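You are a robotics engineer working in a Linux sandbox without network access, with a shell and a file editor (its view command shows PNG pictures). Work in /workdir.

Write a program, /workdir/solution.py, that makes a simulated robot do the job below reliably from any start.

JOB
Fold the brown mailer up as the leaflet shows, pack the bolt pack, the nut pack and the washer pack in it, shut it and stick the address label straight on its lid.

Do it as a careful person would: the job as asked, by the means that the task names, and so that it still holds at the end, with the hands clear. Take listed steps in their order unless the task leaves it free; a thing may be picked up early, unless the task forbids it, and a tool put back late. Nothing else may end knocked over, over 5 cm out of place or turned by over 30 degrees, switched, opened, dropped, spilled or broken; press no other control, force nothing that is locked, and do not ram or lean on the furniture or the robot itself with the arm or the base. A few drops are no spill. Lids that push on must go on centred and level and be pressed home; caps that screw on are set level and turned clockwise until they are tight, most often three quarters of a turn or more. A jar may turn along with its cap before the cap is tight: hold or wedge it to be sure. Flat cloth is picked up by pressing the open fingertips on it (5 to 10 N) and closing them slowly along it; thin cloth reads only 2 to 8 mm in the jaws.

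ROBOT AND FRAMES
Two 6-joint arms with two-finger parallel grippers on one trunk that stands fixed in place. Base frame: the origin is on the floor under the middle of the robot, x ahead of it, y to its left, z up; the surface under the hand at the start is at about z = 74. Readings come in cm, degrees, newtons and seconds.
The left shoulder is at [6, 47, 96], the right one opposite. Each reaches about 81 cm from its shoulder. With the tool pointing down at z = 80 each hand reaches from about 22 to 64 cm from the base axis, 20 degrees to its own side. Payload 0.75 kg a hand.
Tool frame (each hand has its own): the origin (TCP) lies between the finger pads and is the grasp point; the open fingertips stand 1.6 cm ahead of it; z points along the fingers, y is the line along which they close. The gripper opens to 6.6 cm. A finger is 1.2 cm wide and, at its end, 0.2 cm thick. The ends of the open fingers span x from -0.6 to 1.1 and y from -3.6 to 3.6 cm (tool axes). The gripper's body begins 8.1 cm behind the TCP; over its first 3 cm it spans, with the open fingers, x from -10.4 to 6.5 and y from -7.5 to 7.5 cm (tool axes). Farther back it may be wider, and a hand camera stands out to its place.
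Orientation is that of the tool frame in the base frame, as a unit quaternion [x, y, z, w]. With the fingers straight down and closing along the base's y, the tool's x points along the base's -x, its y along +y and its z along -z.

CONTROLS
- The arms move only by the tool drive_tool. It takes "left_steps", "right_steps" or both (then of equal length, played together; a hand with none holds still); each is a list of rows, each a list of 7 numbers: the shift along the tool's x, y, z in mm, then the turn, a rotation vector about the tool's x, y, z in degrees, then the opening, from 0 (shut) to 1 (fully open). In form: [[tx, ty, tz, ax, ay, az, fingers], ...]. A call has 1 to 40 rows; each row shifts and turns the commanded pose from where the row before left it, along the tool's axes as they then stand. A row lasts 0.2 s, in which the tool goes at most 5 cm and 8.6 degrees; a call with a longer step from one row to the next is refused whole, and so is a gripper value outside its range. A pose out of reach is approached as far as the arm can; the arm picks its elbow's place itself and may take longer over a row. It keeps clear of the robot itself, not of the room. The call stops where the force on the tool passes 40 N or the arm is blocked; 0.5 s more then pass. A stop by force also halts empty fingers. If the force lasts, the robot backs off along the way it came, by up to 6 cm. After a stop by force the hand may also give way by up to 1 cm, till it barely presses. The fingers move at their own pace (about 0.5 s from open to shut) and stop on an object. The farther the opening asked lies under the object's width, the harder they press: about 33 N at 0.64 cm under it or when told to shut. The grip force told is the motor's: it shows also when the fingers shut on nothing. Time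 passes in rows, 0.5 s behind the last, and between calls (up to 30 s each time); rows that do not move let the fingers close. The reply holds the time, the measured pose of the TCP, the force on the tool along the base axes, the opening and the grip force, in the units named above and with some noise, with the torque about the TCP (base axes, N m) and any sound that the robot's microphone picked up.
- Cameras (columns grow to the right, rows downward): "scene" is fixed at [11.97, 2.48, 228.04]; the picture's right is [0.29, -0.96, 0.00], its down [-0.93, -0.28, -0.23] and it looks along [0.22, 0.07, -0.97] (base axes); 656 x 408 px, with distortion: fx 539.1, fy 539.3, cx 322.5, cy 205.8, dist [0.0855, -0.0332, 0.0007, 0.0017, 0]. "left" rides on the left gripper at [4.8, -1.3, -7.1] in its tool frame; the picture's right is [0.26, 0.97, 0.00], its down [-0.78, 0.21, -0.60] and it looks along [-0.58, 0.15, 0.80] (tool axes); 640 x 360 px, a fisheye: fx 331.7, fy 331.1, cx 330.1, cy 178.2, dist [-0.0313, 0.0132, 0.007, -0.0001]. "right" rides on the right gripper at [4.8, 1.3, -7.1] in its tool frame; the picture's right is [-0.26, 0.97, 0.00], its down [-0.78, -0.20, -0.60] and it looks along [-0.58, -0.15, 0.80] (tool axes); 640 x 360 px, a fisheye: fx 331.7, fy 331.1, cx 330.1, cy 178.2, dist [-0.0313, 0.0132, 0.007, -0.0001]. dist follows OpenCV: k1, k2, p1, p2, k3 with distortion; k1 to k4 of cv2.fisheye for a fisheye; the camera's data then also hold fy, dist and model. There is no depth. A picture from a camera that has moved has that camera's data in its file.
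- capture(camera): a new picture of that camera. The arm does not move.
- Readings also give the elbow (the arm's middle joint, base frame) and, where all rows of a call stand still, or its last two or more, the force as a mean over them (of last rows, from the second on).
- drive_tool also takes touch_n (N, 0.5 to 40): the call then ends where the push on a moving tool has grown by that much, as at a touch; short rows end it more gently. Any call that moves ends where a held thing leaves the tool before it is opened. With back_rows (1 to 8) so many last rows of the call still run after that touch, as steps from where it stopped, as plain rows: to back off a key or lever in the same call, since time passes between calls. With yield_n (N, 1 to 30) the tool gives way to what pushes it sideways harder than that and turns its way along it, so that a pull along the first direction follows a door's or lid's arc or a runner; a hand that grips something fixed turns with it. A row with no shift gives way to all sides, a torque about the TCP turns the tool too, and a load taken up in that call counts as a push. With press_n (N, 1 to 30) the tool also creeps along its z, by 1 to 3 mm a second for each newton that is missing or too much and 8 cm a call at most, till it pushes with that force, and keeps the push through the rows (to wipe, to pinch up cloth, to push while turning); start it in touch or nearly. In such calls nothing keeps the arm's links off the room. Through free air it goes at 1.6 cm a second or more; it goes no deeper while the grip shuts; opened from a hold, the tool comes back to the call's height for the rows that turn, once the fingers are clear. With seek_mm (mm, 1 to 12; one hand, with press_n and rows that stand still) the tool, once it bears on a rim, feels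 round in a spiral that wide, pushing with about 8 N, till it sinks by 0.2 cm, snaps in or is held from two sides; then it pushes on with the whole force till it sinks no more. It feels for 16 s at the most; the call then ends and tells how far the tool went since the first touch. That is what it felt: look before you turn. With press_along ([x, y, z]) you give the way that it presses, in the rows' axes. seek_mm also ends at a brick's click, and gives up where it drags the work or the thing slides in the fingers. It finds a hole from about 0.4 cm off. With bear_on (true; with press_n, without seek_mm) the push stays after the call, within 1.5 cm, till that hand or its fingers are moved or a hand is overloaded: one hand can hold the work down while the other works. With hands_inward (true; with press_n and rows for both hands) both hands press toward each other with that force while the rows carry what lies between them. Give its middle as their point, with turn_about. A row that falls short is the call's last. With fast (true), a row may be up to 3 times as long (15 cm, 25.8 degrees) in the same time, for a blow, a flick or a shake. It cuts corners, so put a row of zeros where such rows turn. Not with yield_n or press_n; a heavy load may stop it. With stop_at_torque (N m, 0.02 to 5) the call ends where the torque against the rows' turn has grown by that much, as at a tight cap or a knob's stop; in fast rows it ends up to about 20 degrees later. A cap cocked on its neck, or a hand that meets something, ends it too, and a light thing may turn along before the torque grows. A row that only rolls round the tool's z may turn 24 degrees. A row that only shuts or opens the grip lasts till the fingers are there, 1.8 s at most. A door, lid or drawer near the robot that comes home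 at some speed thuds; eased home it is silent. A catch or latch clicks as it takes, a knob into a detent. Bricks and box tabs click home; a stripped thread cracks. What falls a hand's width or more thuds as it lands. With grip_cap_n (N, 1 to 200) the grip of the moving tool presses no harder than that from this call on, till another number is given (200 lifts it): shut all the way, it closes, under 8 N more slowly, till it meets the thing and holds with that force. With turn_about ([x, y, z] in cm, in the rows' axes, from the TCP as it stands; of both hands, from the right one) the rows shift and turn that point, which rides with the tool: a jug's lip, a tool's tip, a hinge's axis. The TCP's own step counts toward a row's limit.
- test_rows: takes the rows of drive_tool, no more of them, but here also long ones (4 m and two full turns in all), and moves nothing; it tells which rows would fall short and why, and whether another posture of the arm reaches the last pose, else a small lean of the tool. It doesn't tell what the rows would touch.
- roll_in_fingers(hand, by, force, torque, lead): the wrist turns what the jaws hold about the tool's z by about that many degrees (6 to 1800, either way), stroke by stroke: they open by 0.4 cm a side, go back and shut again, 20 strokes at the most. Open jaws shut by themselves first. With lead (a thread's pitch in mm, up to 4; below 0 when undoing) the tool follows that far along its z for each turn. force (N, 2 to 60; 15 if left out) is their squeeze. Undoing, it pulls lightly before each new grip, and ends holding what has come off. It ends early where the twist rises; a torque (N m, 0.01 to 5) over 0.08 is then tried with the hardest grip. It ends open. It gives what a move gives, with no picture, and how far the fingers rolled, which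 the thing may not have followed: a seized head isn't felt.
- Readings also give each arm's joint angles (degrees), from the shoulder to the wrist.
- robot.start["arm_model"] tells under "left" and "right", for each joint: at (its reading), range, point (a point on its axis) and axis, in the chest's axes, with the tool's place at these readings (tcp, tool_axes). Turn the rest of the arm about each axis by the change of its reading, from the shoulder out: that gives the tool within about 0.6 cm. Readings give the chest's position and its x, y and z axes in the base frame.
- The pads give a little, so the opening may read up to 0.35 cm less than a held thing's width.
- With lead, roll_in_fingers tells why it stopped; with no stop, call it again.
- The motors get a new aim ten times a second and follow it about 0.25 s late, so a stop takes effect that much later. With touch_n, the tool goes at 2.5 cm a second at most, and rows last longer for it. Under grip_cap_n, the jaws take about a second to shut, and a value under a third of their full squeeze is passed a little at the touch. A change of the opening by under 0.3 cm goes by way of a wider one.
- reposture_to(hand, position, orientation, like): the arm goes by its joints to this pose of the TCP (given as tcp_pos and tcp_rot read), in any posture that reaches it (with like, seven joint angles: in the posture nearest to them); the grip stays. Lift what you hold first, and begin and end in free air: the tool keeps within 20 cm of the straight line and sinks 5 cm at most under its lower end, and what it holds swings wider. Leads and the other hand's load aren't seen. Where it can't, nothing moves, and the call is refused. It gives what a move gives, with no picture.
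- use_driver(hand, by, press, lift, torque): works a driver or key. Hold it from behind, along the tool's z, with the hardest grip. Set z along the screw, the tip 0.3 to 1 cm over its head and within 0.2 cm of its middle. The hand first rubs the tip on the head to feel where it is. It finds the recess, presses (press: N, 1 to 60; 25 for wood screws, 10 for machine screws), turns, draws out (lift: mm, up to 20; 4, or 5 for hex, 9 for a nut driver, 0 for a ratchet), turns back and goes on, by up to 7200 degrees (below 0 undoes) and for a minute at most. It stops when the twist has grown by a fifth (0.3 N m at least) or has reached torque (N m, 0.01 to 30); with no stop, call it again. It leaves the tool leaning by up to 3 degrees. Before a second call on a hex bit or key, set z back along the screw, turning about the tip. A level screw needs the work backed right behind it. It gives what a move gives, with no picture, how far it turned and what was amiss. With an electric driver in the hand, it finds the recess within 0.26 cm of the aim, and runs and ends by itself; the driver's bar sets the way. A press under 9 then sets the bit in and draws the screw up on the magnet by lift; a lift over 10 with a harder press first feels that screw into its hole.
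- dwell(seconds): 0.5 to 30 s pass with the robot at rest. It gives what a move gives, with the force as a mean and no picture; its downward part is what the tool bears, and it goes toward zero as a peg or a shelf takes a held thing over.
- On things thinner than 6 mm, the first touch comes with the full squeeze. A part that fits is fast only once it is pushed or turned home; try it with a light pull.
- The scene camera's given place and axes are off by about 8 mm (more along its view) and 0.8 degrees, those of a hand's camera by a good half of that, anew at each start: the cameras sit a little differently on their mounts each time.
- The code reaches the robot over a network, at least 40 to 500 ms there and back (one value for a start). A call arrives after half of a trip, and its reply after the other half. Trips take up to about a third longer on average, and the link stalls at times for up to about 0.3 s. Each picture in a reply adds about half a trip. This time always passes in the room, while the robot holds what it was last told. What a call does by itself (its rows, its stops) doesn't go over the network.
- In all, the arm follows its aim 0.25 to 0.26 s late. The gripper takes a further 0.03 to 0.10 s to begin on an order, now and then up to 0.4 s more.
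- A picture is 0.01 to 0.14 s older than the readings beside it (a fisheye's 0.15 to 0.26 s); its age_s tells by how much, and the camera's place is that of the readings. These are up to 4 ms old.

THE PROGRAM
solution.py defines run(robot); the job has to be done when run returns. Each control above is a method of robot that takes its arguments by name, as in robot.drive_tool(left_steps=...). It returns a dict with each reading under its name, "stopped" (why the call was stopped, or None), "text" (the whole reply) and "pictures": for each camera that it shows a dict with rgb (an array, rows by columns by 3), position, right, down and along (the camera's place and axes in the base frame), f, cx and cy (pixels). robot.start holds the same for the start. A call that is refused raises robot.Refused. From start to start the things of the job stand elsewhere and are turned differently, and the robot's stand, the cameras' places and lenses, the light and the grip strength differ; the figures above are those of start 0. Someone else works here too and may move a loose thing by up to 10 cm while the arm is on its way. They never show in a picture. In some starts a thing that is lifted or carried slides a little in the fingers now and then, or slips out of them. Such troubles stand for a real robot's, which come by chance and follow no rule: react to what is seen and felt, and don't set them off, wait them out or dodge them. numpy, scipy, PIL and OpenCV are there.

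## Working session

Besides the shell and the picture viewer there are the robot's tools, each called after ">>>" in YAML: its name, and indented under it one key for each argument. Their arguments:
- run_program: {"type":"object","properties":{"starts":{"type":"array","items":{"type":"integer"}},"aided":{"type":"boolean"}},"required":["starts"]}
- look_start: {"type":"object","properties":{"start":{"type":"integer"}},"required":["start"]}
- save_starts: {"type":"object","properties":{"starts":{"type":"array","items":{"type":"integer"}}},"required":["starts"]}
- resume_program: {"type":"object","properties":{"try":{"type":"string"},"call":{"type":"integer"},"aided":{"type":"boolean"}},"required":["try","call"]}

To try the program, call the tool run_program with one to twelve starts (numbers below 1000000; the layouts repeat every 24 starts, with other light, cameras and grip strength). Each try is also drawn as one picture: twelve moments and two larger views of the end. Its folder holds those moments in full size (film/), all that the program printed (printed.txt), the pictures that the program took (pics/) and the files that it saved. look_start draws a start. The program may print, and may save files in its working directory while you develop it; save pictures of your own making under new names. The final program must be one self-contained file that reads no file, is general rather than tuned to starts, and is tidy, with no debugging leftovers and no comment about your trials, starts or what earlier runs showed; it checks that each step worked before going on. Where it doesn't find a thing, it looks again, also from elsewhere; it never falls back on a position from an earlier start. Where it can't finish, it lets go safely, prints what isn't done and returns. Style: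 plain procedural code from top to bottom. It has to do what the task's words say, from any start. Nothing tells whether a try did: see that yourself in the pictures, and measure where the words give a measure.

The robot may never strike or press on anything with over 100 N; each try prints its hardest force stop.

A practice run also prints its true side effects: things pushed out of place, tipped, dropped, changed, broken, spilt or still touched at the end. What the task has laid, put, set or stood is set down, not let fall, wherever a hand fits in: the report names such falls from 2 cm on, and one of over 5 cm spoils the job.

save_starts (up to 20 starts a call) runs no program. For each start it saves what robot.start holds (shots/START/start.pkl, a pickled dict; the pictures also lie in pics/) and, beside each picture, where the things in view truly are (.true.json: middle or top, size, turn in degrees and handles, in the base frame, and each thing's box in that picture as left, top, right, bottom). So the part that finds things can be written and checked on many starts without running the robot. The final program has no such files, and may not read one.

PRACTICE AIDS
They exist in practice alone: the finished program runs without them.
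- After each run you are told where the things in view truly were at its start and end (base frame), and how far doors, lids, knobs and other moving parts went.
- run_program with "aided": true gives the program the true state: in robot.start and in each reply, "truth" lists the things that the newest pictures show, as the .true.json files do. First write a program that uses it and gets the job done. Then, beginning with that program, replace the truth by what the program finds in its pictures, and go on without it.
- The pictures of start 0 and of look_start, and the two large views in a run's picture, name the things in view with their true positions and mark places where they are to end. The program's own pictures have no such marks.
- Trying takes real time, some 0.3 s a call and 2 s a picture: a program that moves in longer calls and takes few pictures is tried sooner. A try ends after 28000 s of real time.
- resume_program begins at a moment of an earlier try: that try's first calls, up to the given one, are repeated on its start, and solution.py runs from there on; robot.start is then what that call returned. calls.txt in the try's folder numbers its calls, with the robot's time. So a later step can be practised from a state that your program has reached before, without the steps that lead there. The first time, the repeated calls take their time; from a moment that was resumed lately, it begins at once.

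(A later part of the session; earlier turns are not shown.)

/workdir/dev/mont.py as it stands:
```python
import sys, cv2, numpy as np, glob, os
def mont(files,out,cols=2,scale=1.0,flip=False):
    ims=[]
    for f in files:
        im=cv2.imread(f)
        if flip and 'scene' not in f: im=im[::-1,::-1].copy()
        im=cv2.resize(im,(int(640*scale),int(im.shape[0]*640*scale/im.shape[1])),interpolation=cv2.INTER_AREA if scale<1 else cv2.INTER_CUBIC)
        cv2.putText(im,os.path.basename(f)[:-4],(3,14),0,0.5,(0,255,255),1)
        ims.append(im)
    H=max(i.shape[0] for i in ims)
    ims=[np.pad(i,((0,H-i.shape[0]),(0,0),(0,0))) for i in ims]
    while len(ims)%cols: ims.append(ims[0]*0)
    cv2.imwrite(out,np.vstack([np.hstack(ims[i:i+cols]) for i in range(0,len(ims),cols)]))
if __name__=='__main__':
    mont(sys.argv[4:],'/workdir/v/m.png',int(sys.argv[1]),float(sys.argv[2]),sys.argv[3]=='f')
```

```bash
cd /workdir && cat src/40_model.py src/50_travel.py dev/devlib.py dev/common.py mk.sh dev/l.sh
```

```text
# ---------------------------------------------------------------- the mailer as hinged panels

def panel_table():
    """Each panel: its parent, a point on its crease, the crease's axis and its corners in the flat blank."""
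    def both(half):
        return half + [(-x, y) for x, y in half[::-1]]

    table = {'floor': (None, (0, 0), (0, 0), both([(8.58, -5.15), (8.58, 5.15)])),
             'front': ('floor', (0, -5.15), (-1, 0), both([(8.25, -10.15), (8.25, -5.15)])),
             'back': ('floor', (0, 5.15), (1, 0), both([(8.25, 5.15), (8.25, 10.15)])),
             'lid': ('back', (0, 10.15), (1, 0), both([(7.5, 10.15), (7.5, 20.15)])),
             'flap': ('lid', (0, 20.15), (1, 0), both([(7.07, 20.15), (7.07, 22.7), (6.85, 23.4), (6.4, 24.0), (5.8, 24.37), (5.1, 24.5)]))}
    ear = [(8.25, 5.45), (12.55, 5.45), (12.92, 5.9), (12.92, 8.4), (10.5, 9.8), (8.25, 9.97)]
    wing = [(7.47, 10.25), (8.2, 10.45), (8.9, 10.87), (9.7, 11.6), (10.6, 12.9), (11.25, 14.0), (11.6, 14.85), (11.6, 18.13), (7.47, 19.47)]
    for side, s in (('left', -1), ('right', 1)):
        for name, parent, crease, corners in (
                (' front ear', 'front', 8.24, [(x, -y) for x, y in ear]), (' back ear', 'back', 8.24, ear), (' wing', 'lid', 7.47, wing),
                (' outer', 'floor', 8.58, [(8.58, -5.32), (13.58, -5.32), (13.58, 5.32), (8.58, 5.32)]),
                (' top', side + ' outer', 13.58, [(13.58, -4.92), (14.26, -4.92), (14.26, 4.92), (13.58, 4.92)]),
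                (' inner', side + ' top', 14.26, [(14.26, -4.88), (19.05, -4.62), (19.05, 4.62), (14.26, 4.88)])):
            table[side + name] = (parent, (s * crease, 0), (0, -s), [(s * x, y) for x, y in corners])
    panels = {}
    for name, (parent, point, axis, corners) in table.items():
        corners = np.array(corners, float)
        along = np.roll(corners, -1, axis=0) - corners
        out = np.c_[along[:, 1], -along[:, 0]] / np.linalg.norm(along, axis=1, keepdims=True)
        out *= np.sign(out[0] @ (corners[0] - corners.mean(axis=0)))
        panels[name] = dict(parent=parent, point=np.r_[point, CARD / 2], axis=np.r_[axis, 0.0], corners=corners, out=out,
                            reach=np.sum(out * corners, axis=1))
    return panels


PANELS = panel_table()
CREASES = list(PANELS)[1:]


def folded(angles):
    """For each panel, the turn and shift from the flat blank to the mailer's frame."""
    frames = {'floor': (np.eye(3), np.zeros(3))}
    for name in CREASES:
        panel = PANELS[name]
        R, p = frames[panel['parent']]
        turn = spin(angles[name] * panel['axis'])
        frames[name] = (R @ turn, p + R @ (panel['point'] - turn @ panel['point']))
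    return frames


def on_panel(name, point, **changes):
    """Where a point of the flat blank lies in the mailer's frame, with some creases at other angles."""
    R, p = folded({**world['angles'], **changes})[name]
    return R @ np.asarray(point, float) + p


def mailer_pose(place=None):
    place = world['place'] if place is None else place
    return spin(place[2] * EZ), np.array([place[0], place[1], world['table']])


def panel_distances(points, angles=None):
    """How far each point of the base frame lies from each panel."""
    R, p = mailer_pose()
    points = (points - p) @ R
    distances = {}
    for name, (R, p) in folded(angles or world['angles']).items():
        flat = (points - p) @ R
        beside = np.maximum(np.max(flat[:, :2] @ PANELS[name]['out'].T - PANELS[name]['reach'], axis=1), 0)
        distances[name] = np.hypot(beside, flat[:, 2] - CARD / 2) - CARD / 2
    return distances


# ---------------------------------------------------------------- room for the arms

FINGER_BALLS = np.array([(x, (inner + outer) / 2, z, (outer - inner) / 2) for z, low, high, inner, outer in (
    (1.5, -0.15, 0.6, 0.0, 0.3), (0.9, -0.3, 0.6, 0.05, 0.55), (0.1, -0.45, 0.6, 0.1, 0.85), (-0.9, -0.7, 0.65, 0.2, 1.3),
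    (-2.1, -0.95, 0.7, 0.3, 1.75), (-3.7, -1.4, 0.8, 0.45, 2.3), (-5.3, -1.65, 1.45, 0.6, 2.5), (-6.8, -0.9, 0.9, 0.6, 2.5))
    for x in (low, (low + high) / 2, high)])
BODY_BALLS = np.array([(x, y, -8.7, 1.4) for x in (-0.7, 0.7) for y in np.linspace(-6.1, 6.1, 8)]
                      + [(x, y, -10.7, 2.5) for x in (-1.4, 0.3) for y in (-1.2, 1.2)]
                      + [(-5.5, 0, -11.5, 2.5), (-8.1, 0, -11.5, 2.5), (0, 0, -15, 3.8), (0, 0, -18, 4), (0, 0, -21, 4)])
TIP_BALLS = np.r_[0:12, len(FINGER_BALLS):len(FINGER_BALLS) + 12]


def arm_balls(hand, q, gap):
    """Balls that fill the fingers, the gripper and the forearm: their middles and radii."""
    points, _, p, R = chain(hand, q)
    finger = FINGER_BALLS + [0, gap / 2, 0, 0]
    balls = np.vstack([finger, finger * [1, -1, 1, 1], BODY_BALLS, [(5.2, 1.3 * SIGN[hand], -8.4, 1.7), (3.2, 0, -9.5, 1.5)]])
    forearm = np.linspace(points[4], points[2], 8)[1:]
    return np.vstack([balls[:, :3] @ R.T + p, forearm]), np.r_[balls[:, 3], np.full(len(forearm), 3.8)]


def room(hand, q, gap, tips=True, angles=None, other=None):
    """The least distance of an arm from the things round it, and which thing that is."""
    centres, radii = arm_balls(hand, q, gap)
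    other_centres, other_radii = arm_balls(OTHER[hand], *(other or (arms[OTHER[hand]]['aim'], arms[OTHER[hand]]['opening'] * FULL_GAP)))
    distances = panel_distances(centres, angles)
    distances['table'] = centres[:, 2] - world['table']
    for name, (middle, yaw, half) in world['obstacles'].items():
        distances[name] = np.linalg.norm(np.maximum(np.abs((centres - middle) @ spin(yaw * EZ)) - half, 0), axis=1)
    if not tips:
        for values in distances.values():
            values[TIP_BALLS] = 99
    distances['other arm'] = np.min(np.linalg.norm(centres[:, None] - other_centres, axis=2) - other_radii, axis=1)
    return min((np.min(values - radii), name) for name, values in distances.items())


# ---------------------------------------------------------------- travel through free air

NO_PUSH = np.zeros(3)


def postures(hand, p, R):
    """All sets of joint angles, elbow up, that give this pose."""
    wrist = p - 20 * R[:, 2]
    out = wrist - arms[hand]['points'][0]
    q = np.array([SIGN[hand] * np.degrees(np.arctan2(out[1], out[0])), 20.0, 90.0, 0, 0, 0])
    for _ in range(8):
        points, axes, _, straight = chain(hand, q)
        J = np.cross(axes[:3], points[4] - points[:3]).T
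        q[:3] += np.clip(np.degrees(np.linalg.solve(J.T @ J + np.eye(3), J.T @ (wrist - points[4]))), -25, 25)
    basis = frame(np.cross(axes[3], axes[4]), axes[4])
    turn = basis.T @ R @ straight.T @ basis
    roll, bend = np.degrees(np.arctan2(turn[1, 0], -turn[2, 0])), np.degrees(np.arccos(np.clip(turn[0, 0], -1, 1)))
    twist = np.degrees(np.arctan2(turn[0, 1], turn[0, 2])) * np.sign(axes[5] @ axes[3])
    found = [solve(hand, p, R, np.r_[q[:3], wrap(roll + flip), sign * bend, wrap(twist + flip)]) for flip, sign in ((0, 1), (180, -1))]
    return [q for q in found if q is not None]


def home(hand):
    return np.array([25.0, -5, 95, 0, 85, 0]) + arms[hand]['offsets']


def swing_room(hand, first, last, gap):
    """The least room along a swing of the joints, less at its ends than is asked in its middle."""
    travel = np.abs(last - first) @ [1.0, 1.0, 0.9, 0.5, 0.5, 0.25]
    shares = np.linspace(0, 1, int(travel / 2.5) + 3)[1:-1]
    least = 99
    for k in shares[np.argsort(np.abs(shares - 0.5))]:
        least = min(least, room(hand, first + k * (last - first), gap)[0] + max(0.0, 1.7 - 0.15 * travel * min(k, 1 - k)))
        if least < 0:
            break
    return least


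def way_to(hand, goal, gap):
    """Postures through which the arm swings to the goal with room to spare."""
    start = arms[hand]['aim']
    up, back = np.array([0, -16, 4, 0, 0, 0]), np.array([-18, -22, 14, 0, 0, 0])
    ways = [[], [(start + goal) / 2 + up], [start + up, goal + up], [start + back, goal + back], [start + up, goal + back],
            [start + back, goal + up], [start + 2 * up, goal + 2 * up], [start + up, home(hand), goal + up],
            [start + back, home(hand), goal + back]]
    dice = np.random.default_rng(0)
    ways += [[end + dice.normal(size=6) * [12, 8, 10, 12, 12, 12] + up for end in (start, goal)] for _ in range(25)]
    for way in ways:
        if all(swing_room(hand, a, b, gap) > 2.0 for a, b in zip([start] + way, way + [goal])):
            return way + [goal]
    return None


def swing_to(hand, goal, gap=None):
    """Swing the arm to these joint angles, round whatever is in the way. Returns whether there was a way."""
    gap = arms[hand]['opening'] * FULL_GAP if gap is None else gap
    way = way_to(hand, goal, max(gap, arms[hand]['opening'] * FULL_GAP))
    if way is None:
        return False
    if abs(gap - arms[hand]['opening'] * FULL_GAP) > 0.01:
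        play({hand: [(arms[hand]['aim'], gap / FULL_GAP, NO_PUSH)]})
    for q in way:
        stopped = reposture(hand, q)
        if stopped:
            raise GiveUp('the %s arm was stopped on its way: %s' % (hand, stopped))
    return True


def fit_postures(hand, poses):
    """The postures at the first pose from which the hand can follow the other poses, the best first."""
    rated = []
    for q in postures(hand, *poses[0][:2]):
        try:
            route = np.array([q] + [step[0] for step in plan(hand, poses[1:], 15, 40, start=(q, 1.0, NO_PUSH))])
        except GiveUp:
            continue
        rated.append((np.abs(q - arms[hand]['aim']).max() + 0.5 * abs(q[3]) + 10 * max(0, 20 - np.abs(route[:, 4]).min()), q))
    return [q for _, q in sorted(rated, key=lambda pair: pair[0])]


def approach(hand, poses):
    """Travel to the first of these poses, in a posture from which the others can be reached."""
    for q in fit_postures(hand, poses):
        if swing_to(hand, q, poses[0][2]):
            return
    raise GiveUp('the %s hand finds no way to %s' % (hand, np.round(poses[0][0], 1)))


def go_home(hand):
    if not swing_to(hand, home(hand)):
        raise GiveUp('the %s arm finds no way back' % hand)


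def at(R, point, where, gap=None, push=NO_PUSH):
    """The pose in which a point of the tool lies at `where`; the axes, place and push are in the mailer's frame."""
    turn, origin = mailer_pose()
    return origin + turn @ (np.asarray(where, float) - R @ point), turn @ R, gap, turn @ np.asarray(push, float)


def where_is(hand, point):
    """Where a point of the tool is, in the mailer's frame."""
    (p, R), (turn, origin) = tool_pose(hand), mailer_pose()
    return (p + R @ point - origin) @ turn


def fingertip(y=0.0):
    return np.array([TIP_X, y, TIP])


def backed(pose, by, gap=None):
    """The pose drawn back along the fingers."""
    return pose[0] - by * pose[1][:, 2], pose[1], pose[2] if gap is None else gap, NO_PUSH


def raised(pose, by, gap=None):
    return pose[0] + by * EZ, pose[1], pose[2] if gap is None else gap, NO_PUSH


def pointing(hand, azimuth, elevation, roll):
    """Tool axes in the mailer's frame. The hand comes in from its own side, `azimuth` round toward the front and
    `elevation` above the table. At roll 0 its camera is on top; at roll 90 it is on the side of the lid."""
    z = -np.array([SIGN[hand] * cosd(azimuth) * cosd(elevation), -sind(azimuth) * cosd(elevation), sind(elevation)])
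    level = np.array([-sind(azimuth) * SIGN[hand], -cosd(azimuth), 0]) * SIGN[hand]
    return frame(z, -level) @ spin(SIGN[hand] * roll * EZ)


def lowest_tip(R, gap):
    """The corner of the fingertips that touches the table first."""
    corners = np.array([(x, s * (gap / 2 + 0.1), TIP) for x in (-0.28, 0.72) for s in (-1, 1)])
    heights = corners @ R[2]
    return corners[heights < heights.min() + 0.08].mean(axis=0)


# ================================================================ development only
import pickle, sys, time, os, traceback
np.set_printoptions(precision=2, suppress=True, linewidth=200)
OUT = open('out.txt', 'w', buffering=1) if 'runs' in os.getcwd() else sys.stdout
def say(*a): print(*a, file=OUT)
class Proxy:
    def __init__(s, robot, n=0):
        s.robot = robot; s.start = robot.start; s.Refused = robot.Refused; s.n = n
        s.log = [dict(name='start', k={}, r=robot.start, n=n)]; s.truth = robot.start.get('truth')
    def __getattr__(s, name):
        def f(**k):
            r = getattr(s.robot, name)(**k); s.n += 1
            s.log.append(dict(name=name, k=k, r=r, n=s.n, aim={h: arms[h].get('aim') for h in arms}, cal={h: (arms[h]['offsets'], arms[h]['mount']) for h in arms},
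                              world={a: b for a, b in world.items() if a not in ('robot', 'reply')}))
            if r.get('truth'): s.truth = r['truth']
            extra = [l for l in r['text'].split('\n') if 'out of reach' in l or not l.startswith(('clock', 'left', 'right', 'chest', 'taken', 'stops so far'))]
            if extra: say('   >>', s.n, extra)
            if r.get('stopped') and 'left the tool' not in r['text'] and not world.get('tolerate'): world['reply'] = r; note('STOP', *HANDS); raise GiveUp('force stop')
            return r
        return f
def check(name):
    pickle.dump((world['robot'].n, arms, {k: v for k, v in world.items() if k != 'robot'}), open(name + '.ck', 'wb'))
    say('CHECK', name, 'call', world['robot'].n, 't', world['reply']['clock'])
def thing(n):
    for t in world['robot'].truth or []:
        if t['name'] == n: return t
LONG = {'front': 'front wall', 'back': 'back wall', 'lid': 'lid', 'flap': 'tuck flap'}
for _s in HANDS: LONG.update({_s + ' ' + a: _s + ' ' + b for a, b in (('front ear', 'front ear'), ('back ear', 'back ear'), ('wing', 'lid wing'), ('outer', 'outer wall'), ('top', 'wall top'), ('inner', 'inner wall'))})
def true_angles(truth=None):
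    T = {t['name']: t for t in truth or world['robot'].truth or []}
    return {k: T['brown mailer ' + v]['now'] for k, v in LONG.items() if 'now' in T.get('brown mailer ' + v, {})}
def angles():
    A = true_angles()
    return ' '.join(''.join(w[0] for w in LONG[k].split()) + '=%.0f' % A[k] for k in LONG if k in A)
def true_place(truth=None):
    T = {t['name']: t for t in truth or world['robot'].truth or []}
    t = T['brown mailer']; x = np.array([t['centre'][0], t['centre'][1], t['yaw']], float)
    if t['tilt'] > 1: return x
    rows = [(np.array(T[n]['pivot'][:2]), np.array(v)) for n, v in (('brown mailer front wall', (0, -5.15)), ('brown mailer back wall', (0, 5.15)),
            ('brown mailer left outer wall', (-8.58, 0)), ('brown mailer right outer wall', (8.58, 0))) if n in T and 'pivot' in T[n]]
    return robust_fit(lambda y: np.concatenate([spin(y[2] * EZ)[:2, :2] @ v + y[:2] - p for p, v in rows] + [(y - x) * [1, 1, .1]]), x, [1, 1, 1], [.2, .2])
def near(h):
    if 'place' not in world: return ''
    c, r = arm_balls(h, joints(h), finger_gap(h)); n = 2 * len(FINGER_BALLS)
    d = min((float((v - r)[n:].min()), k) for k, v in panel_distances(c, {**world['angles'], **true_angles()}).items())
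    return ' BODY %s %.1f' % d[::-1] if d[0] < 0.6 else ''
def note(tag, *hands):
    t = thing('brown mailer')
    s = ' '.join('%s lag%s F%s g%.2f%s' % (h[0], lag(h).round(1), np.round(world['reply'][h + '_ft_force']).astype(int), finger_gap(h), near(h)) for h in hands)
    say(world['robot'].n, 't%.0f' % world['reply']['clock'], tag, s, '|', (t['centre'], t['yaw'], t['tilt']) if t else '', angles())
def run(robot):
    if RESUME:
        n, a, w = pickle.load(open('/workdir/runs/' + RESUME + '.ck', 'rb'))
        px = Proxy(robot, n); arms.update(a); world.update(w); world['robot'] = px
    else:
        px = Proxy(robot)
    try: main(px)
    except Exception: say(traceback.format_exc()); print(traceback.format_exc()[-300:])
    finally: pickle.dump(px.log, open('log.pkl', 'wb'))
RESUME = None
DOWN = frame(-EZ, EY)
def mp(x, y, z):
    R, p = mailer_pose(); return R @ np.array([x, y, z], float) + p
def views(h, centre):
    s = 1 if h == 'left' else -1
    out = []
    for roll, tilt, side, dist in ((-20, 10, 0, 27), (40, 5, 22, 26), (95, 25, -10, 30), (115, 30, 5, 26), (30, 15, -28, 27)):
        arm_dir = unit(np.r_[centre[:2] - [6, 47 * s], 0])
        across = np.cross(EZ, arm_dir)
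        R = spin(arm_dir * side * s) @ spin(-across * tilt) @ frame(-EZ, spin(s * (roll - 50) * EZ) @ across * 1.0)
        al = R @ [-.58, .15 * s, .8]
        eye = centre - al * dist; p = eye - R @ [4.8, -1.3 * s, -7.1]
        q = solve(h, p, R, [50, 30, 80, 0, 60, 0])
        if q is not None and p[2] > 82: out.append(q)
    return out
def calib(robot):
    set_up_arms(robot)
    world.update(place=true_place(), angles=dict.fromkeys(CREASES, 0.0), obstacles={'trunk': (np.array([-10., 0, 60]), 0, np.array([26.5, 60, 23.5]))})
    world['true0'] = true_place()
    for h in HANDS: go_home(h)
    pics = []
    for h in HANDS:
        for q in views(h, mp(0, 4, 0)):
            if swing_to(h, q, FULL_GAP): pics.append(look(h))
            else: say('no way', h, q)
        go_home(h)
    t = time.time()
    place, shares = calibrate(pics, world['place'] + [1, -1, 1])
    say(place, world['place'], world['table'], np.array(shares), time.time() - t, [(arms[h]['offsets'], arms[h]['mount']) for h in HANDS])
    world['place'] = place; world['true0'] = true_place()
def camto(h, eye, target, up):
    s = 1 if h == 'right' else -1
    Rc = Rotation.from_matrix(np.column_stack([[-.26*s,.97,0],[-.78,-.2*s,-.6],[-.58,-.15*s,.8]])).as_matrix()
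    R = frame(np.array(target, float) - eye, np.array(up, float)) @ Rc.T
    return (np.array(eye) - R @ [4.8, 1.3 * s, -7.1], R, None, np.zeros(3))
def sync():
    """shift the calibrated place by how far the truth moved; take the true angles"""
    t = true_place()
    if 'frame' not in world: world['frame'] = world['place'] - world['true0']
    world['place'] = t + world['frame']
    world['angles'].update(true_angles())
def report(h, poses, tag='', angles=None):
    """least room of the body along the poses"""
    qs = fit_postures(h, poses)
    if not qs: say(tag, h, 'UNREACHABLE'); return
    route = plan(h, poses[1:], start=(qs[0], poses[0][2] / FULL_GAP, NO_PUSH))
    r = min((*room(h, q, o * FULL_GAP, False, angles), k) for k, (q, o, _) in enumerate(route))
    Q = np.array([q for q, _, _ in route])
    say(tag, h, 'room %.1f %s at %d/%d' % (*r, len(route)), Q.min(0).round(), Q.max(0).round())
def observe():
    world['obstacles']['feeder'] = (np.array([54.9, -29.7, 77.75]), -93, np.array([6, 6.5, 3.75]))
    sync(); note('observed')
def shift_to(hand, x):
    move(hand, [here(hand, None, -5 * EZ)])
    p, R, _, _ = here(hand); d = np.array([x - world['place'][0], 0, 0])
    move(hand, [(p + d, R, None, -5 * EZ)], 4)
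    if DRY: world['place'] = world['place'] + d
DRY = False
def expect(**k): pass
_approach = approach
def approach(hand, poses):
    try: _approach(hand, poses)
    except GiveUp:
        for k, p in enumerate(poses):
            say('  pose', k, [(q.round().astype(int), room(hand, q, p[2] or 0)) for q in postures(hand, *p[:2])])
            if k > 3: break
        say('  fit', fit_postures(hand, poses)); raise
def watch(hand, eye, tgt):
    for up in ((0, 0, -1), (1, 0, 0), (-1, 0, 0), (0, 1, 0), (0, -1, 0)):
        try:
            _approach(hand, [camto(hand, mp(*eye), mp(*tgt), mailer_pose()[0] @ np.array(up, float))[:2] + (FULL_GAP, NO_PUSH)]); return look(hand)
        except GiveUp: pass
    say('no view')
def seen_place(t):
    """a true place in the calibrated frame"""
    c = t.get('centre'); return np.array([c[0], c[1], t['yaw']]) + world['frame']
def true_packs():
    world['packs'] = {n: seen_place(thing(n)) for n in PACKS}
def packs_in_box():
    t = true_place()
    say('   packs', [(n[0], (spin(-t[2] * EZ) @ (np.array(thing(n)['centre']) - [t[0], t[1], 74])).round(1), wrap(thing(n)['yaw'] - t[2] - 90, 180), thing(n)['tilt']) for n in PACKS if thing(n)])
def watch_base(hand, eye, tgt):
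    for up in ((0, 0, -1), (1, 0, 0), (-1, 0, 0), (0, 1, 0), (0, -1, 0), (0, 0, 1)):
        try:
            _approach(hand, [camto(hand, np.array(eye, float), np.array(tgt, float), np.array(up, float))[:2] + (FULL_GAP, NO_PUSH)]); return look(hand)
        except (GiveUp, FloatingPointError): pass
    say('no view')
#!/bin/bash
# mk.sh experiment.py [try/checkpoint]
cd /workdir; cat src/[0-8]*.py dev/devlib.py dev/common.py dev/$1 > solution.py
[ -n "$2" ] && echo "RESUME='$2'" >> solution.py
python3 -c "import ast;ast.parse(open('solution.py').read())"; date
#!/bin/bash
/workdir/dev/o.sh "$@" | sed -E 's/ (.fe|.be|.ow|.wt|.iw)=-?[0-9]*//g; s/ +/ /g'
```

```bash
cd /workdir && cat src/60_fold.py src/70_lid.py
```

```text
# ---------------------------------------------------------------- folding the tray

SET_TIME = 4.0                  # a crease must be held this long to take its set


def wait(seconds):
    world['reply'] = world['robot'].dwell(seconds=seconds)


def press_down(hand, R, X, Y, force, gap=0.0, height=CARD):
    """Set the fingertips on the card and leave them pressing."""
    tip = lowest_tip(R, gap)
    poses = [backed(at(R, tip, (X, Y, height), gap), 8), at(R, tip, (X, Y, height + 0.8), gap), at(R, tip, (X, Y, CARD), gap, -force * EZ)]
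    approach(hand, poses)
    move(hand, poses[1:2], 8)
    settle(hand, 0.2)
    move(hand, poses[2:], 2.5)


def here(hand, gap=None, push=NO_PUSH):
    return *chain(hand, arms[hand]['aim'])[2:], gap, push


def let_go(hand, by=8.0):
    """Take the load off the fingertips and draw them back."""
    move(hand, [raised(here(hand), 0.5), backed(raised(here(hand), 0.5), by)], 10)


def across_wall(hand, plane, slope):
    """Tool axes for jaws astride a plane through the X axis, `plane` degrees up from the front. Within that plane
    the fingers rise by `slope` toward the hand's own side."""
    return spin((90 - plane) * EX) @ pointing(hand, 0, slope, 180)


def shifted(pose, by, turn=NO_PUSH, about=NO_PUSH):
    """The pose turned about a point and shifted, all in the mailer's frame."""
    axes, origin = mailer_pose()
    turn, about = spin(axes @ turn), origin + axes @ about
    return about + turn @ (pose[0] - about) + axes @ by, turn @ pose[1], *pose[2:]


def pinch_front_up(hand, lean):
    """With one fingertip on the floor and the other on the front wall's edge, lever the wall off the table."""
    s = SIGN[hand]
    reach = 0.65 + 5 * cosd(world['angles']['front']) + 0.15 * sind(world['angles']['front'])

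    def pose(lean, z, gap, span, force=0.0):
        return at(across_wall(hand, 90 + lean, 72), np.array([0.72, -s * span / 2, TIP]), (4 * s, -4.5, z), gap, -force * EZ)

    wide = reach + 0.55
    approach(hand, [pose(-3, 6, wide, wide), pose(-3, CARD, wide, wide), pose(lean, CARD, wide, wide)])
    move(hand, [pose(-3, 1.1, wide, wide)], 6)
    settle(hand)
    move(hand, [pose(-3, 0.25, wide, wide, 15)], 2)
    move(hand, [pose(-3, 0.25, reach - 0.9, reach - 0.2, 15)], 2.5, grip_cap_n=11)
    span = finger_gap(hand)
    note('closed', hand)
    move(hand, [pose(angle, 0.25, span - 1.0, span, 15) for angle in np.linspace(-3, lean, 4)[1:]] + [pose(lean, 0.25, span - 1.0, span, 15)] * 15, 12, 41)
    note('pinched', hand)
    move(hand, [pose(lean, 0.25, 6.4, span, 8), pose(lean, 1.2, 6.4, 6.4), pose(lean, 7, 6.4, 6.4)], 8, 15, grip_cap_n=200)


GRIPS = {'front': (42, 2.5, 2.6), 'back': (35, 6.5, 2.6)}       # the fingers' slope, X and distance from the crease


def wall_grip(hand, wall, angle, gap=0.0, force=0.0):
    """The pose in which a hand holds the front or the back wall at this angle."""
    slope, X, up = GRIPS[wall]
    toward = -1 if wall == 'front' else 1
    where = on_panel(wall, (X * SIGN[hand], toward * (5.15 + up + arms[hand].get('short', 0.0)), CARD / 2), **{wall: angle})
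    return at(across_wall(hand, angle if wall == 'front' else 180 - angle, slope), fingertip(), where, gap, -force * EZ)


def turn_wall(hand, wall, angle, force=6.0):
    """Turn the gripped wall about its crease."""
    first = world['angles'][wall]
    move(hand, [wall_grip(hand, wall, a, force=force) for a in np.linspace(first, angle, 2 + int(abs(angle - first) / 10))], 8)
    world['angles'][wall] = angle


def seat_wall(hand, wall):
    """Press the crease on the table and learn from that how far from it the fingers hold the wall."""
    turn_wall(hand, wall, 85)
    note('seat', hand)
    arms[hand]['short'] += np.clip(lag(hand)[2], -0.5, 2.0)


def overfold(hand, wall, most):
    """Turn the gripped wall well past upright, let the crease take its set and bring the wall back."""
    seat_wall(hand, wall)
    turn_wall(hand, wall, most)
    wait(SET_TIME)
    note('set', hand)
    turn_wall(hand, wall, 82)
    note('back', hand)


def grip_front_wall(hand):
    """Get the jaws astride the front wall and shut them."""
    s, first, (slope, X, up) = SIGN[hand], world['angles']['front'], GRIPS['front']
    plane = max(52, first)
    depth = min(5 - up, (5 * sind(first) - 0.65) / sind(plane))
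    arms[hand]['short'] = 5 - up - depth

    def astride(angle, gap, clear):
        R, edge = across_wall(hand, plane, slope), on_panel('front', (X * s, -10.15, 0), front=angle)
        return at(R, fingertip(s * gap / 2), edge + depth * np.array([0, cosd(plane), -sind(plane)]) - clear * EY, gap)

    touching = 0.3 + depth * np.tan(np.radians(plane - first))
    before = astride(first, touching + 2.6, 1.3)
    closing = [astride(first, touching + 2.6 * k, 0.2 + 1.1 * k) for k in np.linspace(1, 0, 7)]
    closing += [astride(first + k * (plane - first), (1 - k) * touching, 0.0) for k in np.linspace(0, 1, 6)[1:]]
    approach(hand, [raised(backed(before, 4), 4), before] + [wall_grip(hand, 'front', angle) for angle in np.linspace(plane, 132, 8)])
    move(hand, [backed(before, 2)], 8)
    settle(hand)
    move(hand, closing + closing[-1:] * 3, 4)
    world['angles']['front'] = plane
    note('gripped', hand)


def let_wall_go(hand, by=9.0):
    clear = backed(here(hand, 2.5), by)
    move(hand, [here(hand, 2.5)] * 3 + [clear, raised(clear, 2)], 9)


def level_mailer(hand, wall):
    """Slacken the grip for a moment, so that the mailer lies flat on the table again."""
    move(hand, [wall_grip(hand, wall, 90, 1.2)] * 5 + [wall_grip(hand, wall, 90)] * 4 + [wall_grip(hand, wall, 90, force=10)])


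def carry(hand, wall, place):
    """Slide the mailer by the gripped wall to this place."""
    first, poses = world['place'], []
    for k in np.linspace(0, 1, 6):
        world['place'] = first + k * (place - first)
        poses.append(wall_grip(hand, wall, world['angles'][wall]))
    move(hand, poses, 6, 20)


def grip_back_wall(hand):
    """The other hand tips the blank up by its front wall, so that this one can get astride the back wall."""
    holder, lift = OTHER[hand], 4.0 * EZ - 1.0 * EY + 2.0 * SIGN[hand] * EX
    arms[hand]['short'] = 0.0
    middle = on_panel('back', (0, 5.15 + GRIPS['back'][2], CARD / 2))
    grip = shifted(wall_grip(hand, 'back', 0, FULL_GAP), NO_PUSH, 28 * EX, middle)
    grip = shifted(grip, lift, 12 * EX, -5.15 * EY)
    poses = [shifted(grip, 9 * SIGN[hand] * EX), grip]
    approach(hand, poses + [wall_grip(hand, 'back', angle) for angle in np.linspace(60, 132, 8)])
    move(holder, [shifted(wall_grip(holder, 'front', 35), lift)], 6)
    note('tipped', holder)
    move(hand, [grip], 7)
    move(hand, [here(hand, 0.0)] * 4)
    note('astride', hand, holder)
    let_wall_go(holder, 4.5)
    note('gripped', hand, holder)
    move(hand, [raised(wall_grip(hand, 'back', 50), 2), wall_grip(hand, 'back', 60)], 6)
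    world['angles'].update(back=60, front=60)
    go_home(holder)


def flatten_front(hand, most=160):
    """Press the front wall nearly flat on the floor, so that it springs back no farther than upright."""
    R, first = pointing(hand, 55, 60, 180), world['angles']['front']

    def pose(angle, clear=0.0, force=0.0):
        return at(R, fingertip(), on_panel('front', (SIGN[hand] * 2.0, -9.2, -0.4 - clear), front=angle), 0.0,
                  force * np.array([0, sind(angle), cosd(angle)]))

    start = shifted(pose(first), -2.2 * EY)
    arc = [pose(angle, force=np.interp(angle, [120, 150], [3, 12])) for angle in np.r_[first:most:15, most]]
    approach(hand, [raised(start, 5), start] + arc)
    move(hand, [start], 8)
    settle(hand, 0.2)
    move(hand, arc, 5)
    wait(SET_TIME)
    note('flat', hand, OTHER[hand])
    move(hand, [pose(angle) for angle in np.arange(most, 79, -16)] + [pose(80, 0.6), raised(pose(80, 1.0), 5)], 7)


def fold_ear(hand, wall, most):
    """Push one ear round, past square, with the shut fingers."""
    name, s, toward = '%s %s ear' % (hand, wall), SIGN[hand], -1 if wall == 'front' else 1

    def pose(angle, clear=0.0, force=0.0):
        share = np.clip(angle / 145, 0, 1)
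        R = pointing(hand, 5 - 12 * share, 56, -60) if wall == 'front' else pointing(hand, 10, 47, -100)
        where = on_panel(name, (s * 12.0, toward * 6.5, -0.35 - clear), **{name: angle})
        normal = folded({**world['angles'], name: angle})[name][0][:, 2]
        return at(R, fingertip(), where, 0.0, force * normal)

    first = world['angles'][name]
    poses = [raised(shifted(pose(first, 1.2), (s * EX + toward * EY) * 2), 4), pose(first, 1.2)] + [pose(angle, force=2) for angle in np.r_[first:most:15, most]]
    approach(hand, poses)
    move(hand, poses[1:2], 8)
    settle(hand, 0.2)
    move(hand, poses[2:], 5)
    wait(SET_TIME)
    note(name, hand)
    move(hand, [pose(angle) for angle in np.arange(most, 69, -15)] + [pose(70, 0.5), backed(pose(70, 0.5), 4), raised(backed(pose(70, 0.5), 7), 3)], 9)


def raise_side(hand, wall):
    """The other hand tilts the mailer by the wall that it holds; this one reaches under a side and pushes it upright."""
    holder, s, name = OTHER[hand], SIGN[hand], hand + ' outer'
    R = pointing(hand, 45, 34, 180)

    def pose(angle, clear=0.0, force=0.0):
        return at(R, fingertip(), on_panel(name, (s * 13.0, -2.8, -0.4 - clear), **{name: angle}), 0.0,
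                  force * np.array([-s * sind(angle), 0, cosd(angle)]))

    under = at(R, fingertip(), (s * 14.0, -3.6, 1.2), 0.0)
    outside = shifted(under, -3.9 * EY)
    arc = [pose(angle, force=2) for angle in (35, 50, 65, 80, 94)]
    approach(hand, [raised(outside, 5), outside, under] + arc)
    move(hand, [outside], 8)
    move(holder, [shifted(wall_grip(holder, wall, 90), NO_PUSH, -9 * s * EY, -8.58 * s * EX)], 6, 10)
    note('lifted', holder)
    move(hand, [under], 6)
    play({hand: plan(hand, arc[:1], 3), holder: plan(holder, [wall_grip(holder, wall, 90, force=12)], 5, 10)})
    note('lowered', holder, hand)
    move(hand, arc[1:], 5)
    wait(SET_TIME)
    note('raised', hand)
    move(hand, [pose(70), pose(50), pose(45, 0.5), backed(pose(45, 0.5), 8)], 8)


def roll_side(hand):
    """Roll a side's inner half over the ears, pinch the two halves together and press the tab into its slot."""
    s, holder = SIGN[hand], OTHER[hand]

    def pose(X, z, elevation, gap, force=0.0):
        """The outer fingertip is at X and z, or as far out from there as the wall's top keeps a finger that leans in."""
        R = spin(np.interp(elevation, [30, 80], [0, 33]) * EX) @ pointing(hand, 0, elevation, -90)
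        return at(R, fingertip(-s * gap / 2), (s * (X + (5.2 - z) * max(0.0, -cosd(elevation))), -0.5, z), gap, -force * EZ)

    def rolled(top, inner, force):
        spot = on_panel(hand + ' inner', (s * 16.9, 0, 0), **{hand + ' outer': 90, hand + ' top': top, hand + ' inner': inner})
        across, up = 8.73 - s * spot[0], spot[2] - 2.8
        return pose(8.73, 2.8, np.degrees(np.arctan2(across, up * 1.1)), np.hypot(across, up), force)

    first = pose(*np.abs(on_panel(hand + ' outer', (13.6 * s, 0, -1.3))[::2]), 32, 0.0)
    over = [pose(11.8, 4.4, 32, 1.5), pose(12.3, 3.5, 31, 6.0), pose(10.6, 3.1, 31, 6.0), pose(9.2, 2.9, 33, 5.5), rolled(60, 10, 2),
            rolled(88, 10, 3), rolled(97, 25, 3), rolled(97, 42, 2)]
    low = [pose(8.85, 2.3, 92, 3.1), pose(8.85, 1.3, 90, 3.3)]
    closing = [pose(8.73, 1.3, 90 - 2 * (2.8 - gap), gap) for gap in np.arange(2.8, 0.5, -0.3)]
    beside = shifted(first, -8.5 * EY + 0.5 * EZ)
    approach(hand, [raised(beside, 4), beside, first] + over + low)
    move(hand, [beside, first], 7)
    move(hand, over, 4, 20)
    note('rolled', hand)
    move(hand, low, 3, 20)
    note('low', hand)
    move(hand, closing + [(*closing[-1][:2], 0.0, NO_PUSH)] * 2, 3)
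    note('pinched', hand, holder)
    check('pinched_' + hand)
    move(hand, [(*pose(8.73, 1.0, 90, 1.0)[:2], 0.0, -10 * EZ)] * 3, 3, grip_cap_n=6)
    note('pressed', hand, holder)
    move(hand, [pose(9.2, 1.5, 90, 2.2)] * 2 + [pose(9.3, 9, 90, 2.2)], 6, grip_cap_n=200)
    note('free', hand)


def grip_upright_wall(hand, angle=89, then=()):
    """Take the standing front wall from above."""
    arms[hand]['short'] = 0.0
    grip = wall_grip(hand, 'front', angle, 3.5)
    approach(hand, [raised(backed(grip, 5), 3), grip, *then])
    move(hand, [raised(backed(grip, 2.5), 1.5), grip], 7)
    settle(hand, 0.2)
    move(hand, [here(hand, 0.0)] * 3 + [wall_grip(hand, 'front', angle, force=12)])
    note('holding', hand)


# ---------------------------------------------------------------- shutting the lid

def lid_point(X, forward, up):
    """A point given from the lid's crease: toward the inside and along the lid."""
    return on_panel('lid', (X, 10.15 + up, CARD / 2 + forward))


def lid_axes(angle):
    return spin((angle + world['angles']['lid'] + world['angles']['back'] - 90) * EX)


def roll_flap(hand):
    """Take the flap from the side and turn it about its crease."""
    def pose(angle, gap=0.0, force=0.0):
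        where = lid_point(4.8 * SIGN[hand], 3.05 * sind(angle), 10 + 3.05 * cosd(angle))
        return at(lid_axes(angle) @ pointing(hand, 0, 0, 0), fingertip(), where, gap, force * unit((lid_point(0, 0, 0) - where) * [0, 1, 1]))

    first = world['angles']['flap']
    arc = [pose(angle, force=np.interp(angle, [0, 20], [0, 4])) for angle in np.r_[first:112:15, 112]]
    approach(hand, [backed(pose(first, 5.0), 7), pose(first, 5.0)] + arc)
    move(hand, [pose(first, 5.0)], 8)
    settle(hand, 0.2)
    move(hand, [pose(first)] * 4 + arc, 5)
    note('flap', hand, OTHER[hand])
    wait(SET_TIME)
    move(hand, [pose(angle) for angle in np.r_[112:60:-13, 60]] + [pose(60, 1.5)] * 3 + [backed(pose(60, 1.5), 6)], 9)
    world['angles']['flap'] = 60


def turn_wing(hand):
    """Take a wing from the side and turn it past square."""
    name = hand + ' wing'

    def pose(angle, gap=0.0):
        where = lid_point(SIGN[hand] * (7.47 + 2.3 * cosd(angle)), 2.3 * sind(angle), 5.4)
        return at(lid_axes(0) @ pointing(hand, angle, 20, 180), fingertip(), where, gap)

    first = world['angles'][name]
    world['angles']['back'] = 86
    arc = [pose(angle) for angle in np.r_[first:110:12, 110]]
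    approach(hand, [raised(backed(pose(first, 4.5), 1), 7), pose(first, 4.5)] + arc)
    move(hand, [pose(first, 4.5)], 8)
    settle(hand, 0.2)
    move(hand, arc[:1] * 4 + arc, 5, 25)
    note('turned', hand, OTHER[hand])
    wait(SET_TIME)
    move(hand, [pose(angle) for angle in np.arange(110, 60, -12)] + [pose(62, 1.6)] * 3 + [backed(pose(62, 1.6), 6)], 8)
    world['angles'][name] = 62


def pinch_wing(hand):
    """The front finger pushes the wing on round; the rear one backs the lid."""
    R = lid_axes(0) @ pointing(hand, 0, 26, 180)

    def pose(angle, clear=0.0):
        X = 7.47 + 2.9 * cosd(angle) + (0.4 + clear) * sind(angle)
        forward = 2.9 * sind(angle) - (0.3 + clear) * cosd(angle)
        gap = forward + np.interp(angle, [118, 135], [1.5, 0.2])
        return at(R, fingertip(-gap / 2 * np.sign(R[1, 1])), lid_point(X * SIGN[hand], forward, 5.2), gap, (-SIGN[hand] * 1.5 * (angle > 80), 0, 0))

    start = shifted(pose(70), 2.5 * SIGN[hand] * EX)
    arc = [pose(angle) for angle in (70, 85, 100, 115, 128, 140, 152, 163, 172)]
    approach(hand, [raised(backed(start, 3), 2), start] + arc)
    move(hand, [start], 8)
    settle(hand, 0.2)
    for step in arc:
        move(hand, [step], 4)
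        note('wing', hand)
    wait(SET_TIME)
    note('wing', hand)
    clear = shifted((*arc[-3][:2], FULL_GAP, NO_PUSH), -1.3 * EY)
    move(hand, [clear, clear, backed(clear, 9)], 8)


def shut_lid(hand):
    """With one fingertip on the flap and the other behind the lid, squeeze the flap in and lead the lid down; then press it home."""
    holder = OTHER[hand]

    def pose(lid, flap, lean, gap=3.0, force=0.0):
        """The front fingertip is on the flap."""
        world['angles'].update(lid=lid, flap=flap, back=np.interp(lid, [0, 15], [86, 92]))
        R = spin(lean * EX) @ pointing(hand, 0, 45, 180)
        return at(R, fingertip(-gap / 2 * np.sign(R[1, 1])), on_panel('flap', (0.5 * SIGN[hand], 22.45, -0.05)), gap, -force * EZ)

    def pressing(lid, lean, gap, force):
        """The rear fingertip is on the lid."""
        world['angles'].update(lid=lid)
        R = spin(lean * EX) @ pointing(hand, 0, 45, 180)
        return at(R, fingertip(gap / 2 * np.sign(R[1, 1])), lid_point(0.5 * SIGN[hand], -0.3, 7.7), gap, -force * EZ)

    known = dict(world['angles'])
    first = raised(pose(known['lid'], known['flap'], -3, 3.8), 1.0)
    held = [pose(lid, flap, lean, gap, 1) for lid, flap, lean, gap in ((12, 72, -3, 3.8), (24, 86, -3, 3.8), (30, 98, -3, 3.4), (35, 108, -1, 3.0))]
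    free = [pose(lid, 108, lid - 36, force=2) for lid in (44, 53, 60, 65, 70)]
    home = [pressing(75, 25, 5.0, 4), pressing(83, 15, 5.8, 6), pressing(90, 10, 5.8, 9), pressing(91, 10, 5.8, 15)]
    world['angles'].update(known)
    approach(hand, [backed(first, 6), first] + held + free + home)
    move(hand, [first], 8)
    settle(hand, 0.2)
    for step in held:
        move(hand, [step], 4)
        note('lid', hand, holder)
    check('held')
    turn_wall(holder, 'front', 85, 3)
    let_wall_go(holder)
    note('free', hand, holder)
    for step in free:
        move(hand, [step], 4)
        note('lid', hand)
    look(OTHER[hand])
    check('entered')
    for step in home:
        move(hand, [step], 3)
        note('home', hand)
    wait(SET_TIME)
    let_go(hand)
    note('let go', hand)
    look(OTHER[hand])
```

```bash
cd /workdir && ls shots/0 shots/0/pics && python3 dev/mont.py 3 0.8 a shots/0/pics/000_scene.png shots/8/pics/000_scene.png shots/20/pics/000_scene.png shots/3/pics/000_scene.png shots/16/pics/000_scene.png shots/23/pics/000_scene.png; cat src/30_blank.py
```

```text
shots/0:
pics
start.pkl

shots/0/pics:
000_left.json
000_left.png
000_left.true.json
000_right.json
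000_right.png
000_right.true.json
000_scene.json
000_scene.png
000_scene.true.json
# ---------------------------------------------------------------- the flat blank

CARD = 0.3
HALF_OUTLINE = [
    (0, -9.13), (0.5, -9.26), (0.87, -9.63), (1.02, -10.15), (8.25, -10.15), (8.25, -9.97), (10.5, -9.8), (12.92, -8.4),
    (12.92, -5.9), (12.55, -5.45), (12.55, -5.32), (13.58, -5.32), (13.58, -4.92), (19.05, -4.62), (19.05, -1.0),
    (19.32, -0.85), (19.32, 0.85), (19.05, 1.0), (19.05, 4.62), (13.58, 4.92), (13.58, 5.32), (12.55, 5.32),
    (12.55, 5.45), (12.92, 5.9), (12.92, 8.4), (10.5, 9.8), (8.25, 9.97), (8.25, 10.15), (7.6, 10.25), (8.2, 10.45),
    (8.9, 10.87), (9.7, 11.6), (10.6, 12.9), (11.25, 14.0), (11.6, 14.85), (11.6, 18.13), (7.5, 19.47), (7.5, 20.15),
    (7.07, 20.15), (7.07, 22.7), (6.85, 23.4), (6.4, 24.0), (5.8, 24.37), (5.1, 24.5), (0, 24.5)]
OUTLINE = np.array(HALF_OUTLINE + [(-x, y) for x, y in HALF_OUTLINE[-2:0:-1]])


def outline_distances():
    """Signed distance from the blank's outline and its two slots, on a grid of 20 cells a cm."""
    inside = np.zeros((1400, 1400), np.uint8)
    slot = np.array([(7.72, -1.05), (8.1, -1.05), (8.1, 1.05), (7.72, 1.05)])
    for shape, value in ((OUTLINE, 1), (slot, 0), (-slot, 0)):
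        cv2.fillPoly(inside, [np.round((shape + [35, 28]) * 320).astype(np.int32)], value, cv2.LINE_8, 4)
    return np.where(inside > 0, 1.0 - distance_transform_edt(inside), distance_transform_edt(1 - inside)) / 20


OUTLINE_DISTANCES = outline_distances()
FINGER_OUTLINE = np.array([(-0.82, 3.43, 0.2), (-0.28, 3.3, 1.7), (0.72, 3.33, 1.7), (0.99, 4.0, 0.2)])


def card_and_mat(picture):
    """Masks of the brown card and of the green mat, and the picture smoothed."""
    smooth = cv2.GaussianBlur(picture['rgb'].astype(np.float32), (0, 0), 0.8)
    r, g, b = np.moveaxis(smooth, 2, 0)
    total = r + g + b + 1
    card = ((r - g) / total > 0.035) & ((g - b) / total > 0.025) & (total > 150)
    mat = ((g - r) / total > 0.04) & (g > b) & (total > 100)
    return card, mat, smooth


def blank_only(picture, card, place):
    """Those patches of the card mask that lie mostly on a blank near this place."""
    count, patches = cv2.connectedComponents(cv2.erode(card.astype(np.uint8), np.ones((3, 3), np.uint8)))
    y, x = np.nonzero(patches[::4, ::4])
    if not len(x):
        return card
    misses = outline_misses(camera_pose(picture), to_rays(picture, 4 * np.c_[x, y]), place, world['table'])
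    which = patches[4 * y, 4 * x]
    size = np.bincount(which, minlength=count)
    keep = (np.bincount(which, misses < 1.0, minlength=count) > 0.6 * size) & (size > 0.15 * size.max())
    return cv2.dilate(keep[patches].astype(np.uint8), np.ones((3, 3), np.uint8)) > 0


def card_edge_rays(picture, place, most=500):
    """Rays through the pixels where the blank borders on the mat."""
    card, mat, smooth = card_and_mat(picture)
    card = blank_only(picture, card, place)
    redness = smooth[..., 0] - smooth[..., 1]
    gx, gy = cv2.Sobel(redness, cv2.CV_32F, 1, 0) / 8, cv2.Sobel(redness, cv2.CV_32F, 0, 1) / 8
    slope = np.hypot(gx, gy)
    y, x = np.nonzero(slope > 3)
    peak = slope[y, x]
    nx, ny = gx[y, x] / peak, gy[y, x] / peak
    before, after = (map_coordinates(slope, [y + s * ny, x + s * nx], order=1) for s in (-1, 1))
    good = (peak >= before) & (peak > after)
    for s, mask in ((3, card), (-3, mat)):
        good &= map_coordinates(mask.astype(np.uint8), [y + s * ny, x + s * nx], order=0) > 0
    shift = 0.5 * (before - after) / np.minimum(before - 2 * peak + after, -1e-6)
    pixels = np.c_[x + shift * nx, y + shift * ny][good]
    if not len(pixels):
        return np.zeros((0, 3))
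    return to_rays(picture, pixels[::1 + len(pixels) // most])


def outline_misses(pose, rays, place, table):
    """How far from the outline of a blank at place (x, y, yaw) each ray passes."""
    turn = spin(place[2] * EZ)
    misses = []
    for height in (table, table + CARD):
        local = (on_plane(pose, rays, height) - [place[0], place[1], 0]) @ turn
        misses.append(map_coordinates(OUTLINE_DISTANCES, [(local[:, 1] + 28) * 20, (local[:, 0] + 35) * 20],
                                      order=1, mode='nearest'))
    return np.minimum(*misses)


def from_above(picture, image, corner, size, cell, height):
    """An image of the picture's size as seen from above: rows run along the base's y, columns along its x."""
    x, y = np.meshgrid(corner[0] + cell * np.arange(size[0]), corner[1] + cell * np.arange(size[1]))
    pixels = project(picture, np.stack([x, y, np.full(x.shape, height)], axis=-1)).astype(np.float32)
    return cv2.remap(image, pixels[..., 0], pixels[..., 1], cv2.INTER_LINEAR)


def search_blank(picture, yaws, near=None):
    """The place (x, y, yaw) at which the blank's shape best covers the card in the picture, and the area that fits."""
    card, mat, _ = card_and_mat(picture)
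    corner, size, cell, half = np.array([-12.0, -62.0]), (210, 240), 0.5, 58
    if near is not None:
        card, corner, size = blank_only(picture, card, near), near[:2] - cell * (half + 14), (2 * half + 29, 2 * half + 29)
    votes = from_above(picture, card.astype(np.float32) - 1.5 * mat, corner, size, cell, world['table'] + CARD)
    best = (0.0, None)
    for yaw in yaws:
        shape = np.zeros((2 * half + 1, 2 * half + 1), np.uint8)
        cv2.fillPoly(shape, [np.round((OUTLINE @ spin(yaw * EZ)[:2, :2].T / cell + half) * 16).astype(np.int32)], 1, cv2.LINE_8, 4)
        rim = cv2.dilate(shape, np.ones((7, 7), np.uint8)) - shape
        score = cv2.matchTemplate(votes.astype(np.float32), shape.astype(np.float32) - 0.6 * rim.astype(np.float32), cv2.TM_CCORR)
        _, top, _, where = cv2.minMaxLoc(score)
        if top * cell ** 2 > best[0]:
            best = (top * cell ** 2, np.r_[corner + cell * (np.array(where) + half), yaw])
    return best[1], best[0]


def camera_over_blank(picture, rays, near):
    """The camera's pose in the mailer's frame that explains the edges, and the share of them that fit."""
    place = search_blank(picture, near[2] + np.arange(-12, 13, 4), near)[0] if len(rays) > 60 else None
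    if place is None:
        return None, 0.0
    p, R = camera_pose(picture)
    target = on_plane((p, R), rays, world['table']).mean(axis=0)

    def pose(x):
        return target + spin(x[3:]) @ (p - target) + x[:3], spin(x[3:]) @ R

    def misses(x):
        return outline_misses(pose(x), rays, place, world['table'])

    x = robust_fit(misses, np.zeros(6), [1, 1, 1, 4, 4, 4], [1, 1, 0.6, 0.6, 0.4, 0.3, 0.2, 0.1, 0.1, 0.07], weight=0.1)
    back = spin(-place[2] * EZ)
    return (back @ (pose(x)[0] - [place[0], place[1], 0]), back @ pose(x)[1]), np.mean(np.abs(misses(x)) < 0.15)


def finger_pixels(picture, points, mount):
    """Pixels of points, given in the tool's frame, in a picture of that hand's camera."""
    p, R = chain(picture['camera'], picture['q'])[2:]
    eye, axes = camera_pose(picture, np.zeros(6), mount)
    return to_pixels(picture, (np.asarray(points) @ R.T + p - eye) @ axes)


def find_fingertips(pictures):
    """The middles of one hand's open fingertips in the tool's frame, and the pixels at which its camera shows them."""
    light = np.mean([cv2.GaussianBlur(np.minimum(picture['rgb'].mean(axis=2), 150).astype(np.float32), (0, 0), 1.0)
                     for picture in pictures], axis=0)
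    slopes = cv2.Sobel(light, cv2.CV_32F, 1, 0), cv2.Sobel(light, cv2.CV_32F, 0, 1)
    tips, pixels = [], []
    for side in (-1, 1):
        corners = finger_pixels(pictures[0], FINGER_OUTLINE * [1, side, 1], np.zeros(6))
        line = np.concatenate([np.linspace(a, b, 14)[2:-2] for a, b in zip(corners, corners[1:])])
        along = np.repeat(np.diff(corners, axis=0), 10, axis=0)
        out = np.c_[along[:, 1], -along[:, 0]] / np.linalg.norm(along, axis=1, keepdims=True)
        out *= np.sign(out[15] @ (line[15] - corners.mean(axis=0)))
        best = np.zeros(2)
        for reach, step in ((45, 1.0), (1.5, 0.2)):
            grid = np.arange(-reach, reach + 0.01, step)
            shifts = best + np.stack(np.meshgrid(grid, grid), axis=-1).reshape(-1, 2)
            spots = line + shifts[:, None]
            score = sum(map_coordinates(slopes[k], [spots[..., 1], spots[..., 0]], order=1) * out[:, k] for k in (0, 1))
            best = shifts[np.argmax(score.sum(axis=1))]
        tips.append([TIP_X, side * FULL_GAP / 2, TIP])
        pixels.append(finger_pixels(pictures[0], tips[-1], np.zeros(6)) + best)
    return np.array(tips), np.array(pixels)


def calibrate(pictures, place):
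    """Fit the joints' offsets, the hand cameras' mounts and the blank's place to pictures of the flat blank.

    Returns the place and, for each picture, the share of its edges that fit."""
    rays = [card_edge_rays(picture, place, 300) for picture in pictures]
    seen = [camera_over_blank(picture, r, place) for picture, r in zip(pictures, rays)]
    used = [k for k, (_, share) in enumerate(seen) if share > 0.7]
    if not used:
        return place, np.zeros(len(pictures))
    spread = np.r_[np.tile([2, 0.8, 0.8, 4, 2, 4, 0.4, 0.4, 0.4, 0.4, 0.4, 0.4], 2), 50, 50, 50, 0.03]

    def pose(x, k):
        first = 12 * HANDS.index(pictures[k]['camera'])
        return camera_pose(pictures[k], x[first:first + 6], x[first + 6:first + 12])

    def pose_misses(x, k):
        (p, R), (seen_p, seen_R), turn = pose(x, k), seen[k][0], spin((place[2] + x[26]) * EZ)
        return np.r_[p - turn @ seen_p - [place[0] + x[24], place[1] + x[25], x[27]], 0.3 * spin_of(R @ (turn @ seen_R).T)]

    def edge_misses(x, k):
        return outline_misses(pose(x, k), rays[k], place + x[24:27], world['table'] + x[27])

    def tip_misses(x):
        return np.concatenate([(finger_pixels(first, tips, x[12 * k + 6:12 * k + 12]) - pixels).ravel() / 30
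                               for k, (first, tips, pixels) in enumerate(fingertips)])

    own = [[picture for picture in pictures if picture['camera'] == hand] for hand in HANDS]
    fingertips = [(some[0], *find_fingertips(some)) for some in own]
    x = robust_fit(lambda x: np.concatenate([pose_misses(x, k) for k in used] + [tip_misses(x)] * 2), np.zeros(28), spread,
                   [2, 0.6, 0.3, 0.15])
    x = robust_fit(lambda x: np.concatenate([edge_misses(x, k) for k in used] + [tip_misses(x)] * 100), x, spread,
                   [0.15, 0.1, 0.07], centre=np.zeros(28), weight=0.03)
    shares = np.array([np.mean(np.abs(edge_misses(x, k)) < 0.15) if k in used else 0.0 for k in range(len(pictures))])
    for k, hand in enumerate(HANDS):
        arm = arms[hand]
        arm['aim'] = arm['aim'] + x[12 * k:12 * k + 6] - arm['offsets']
        arm.update(offsets=x[12 * k:12 * k + 6], mount=x[12 * k + 6:12 * k + 12])
    world['table'] += x[27]
    return place + x[24:27], shares
```

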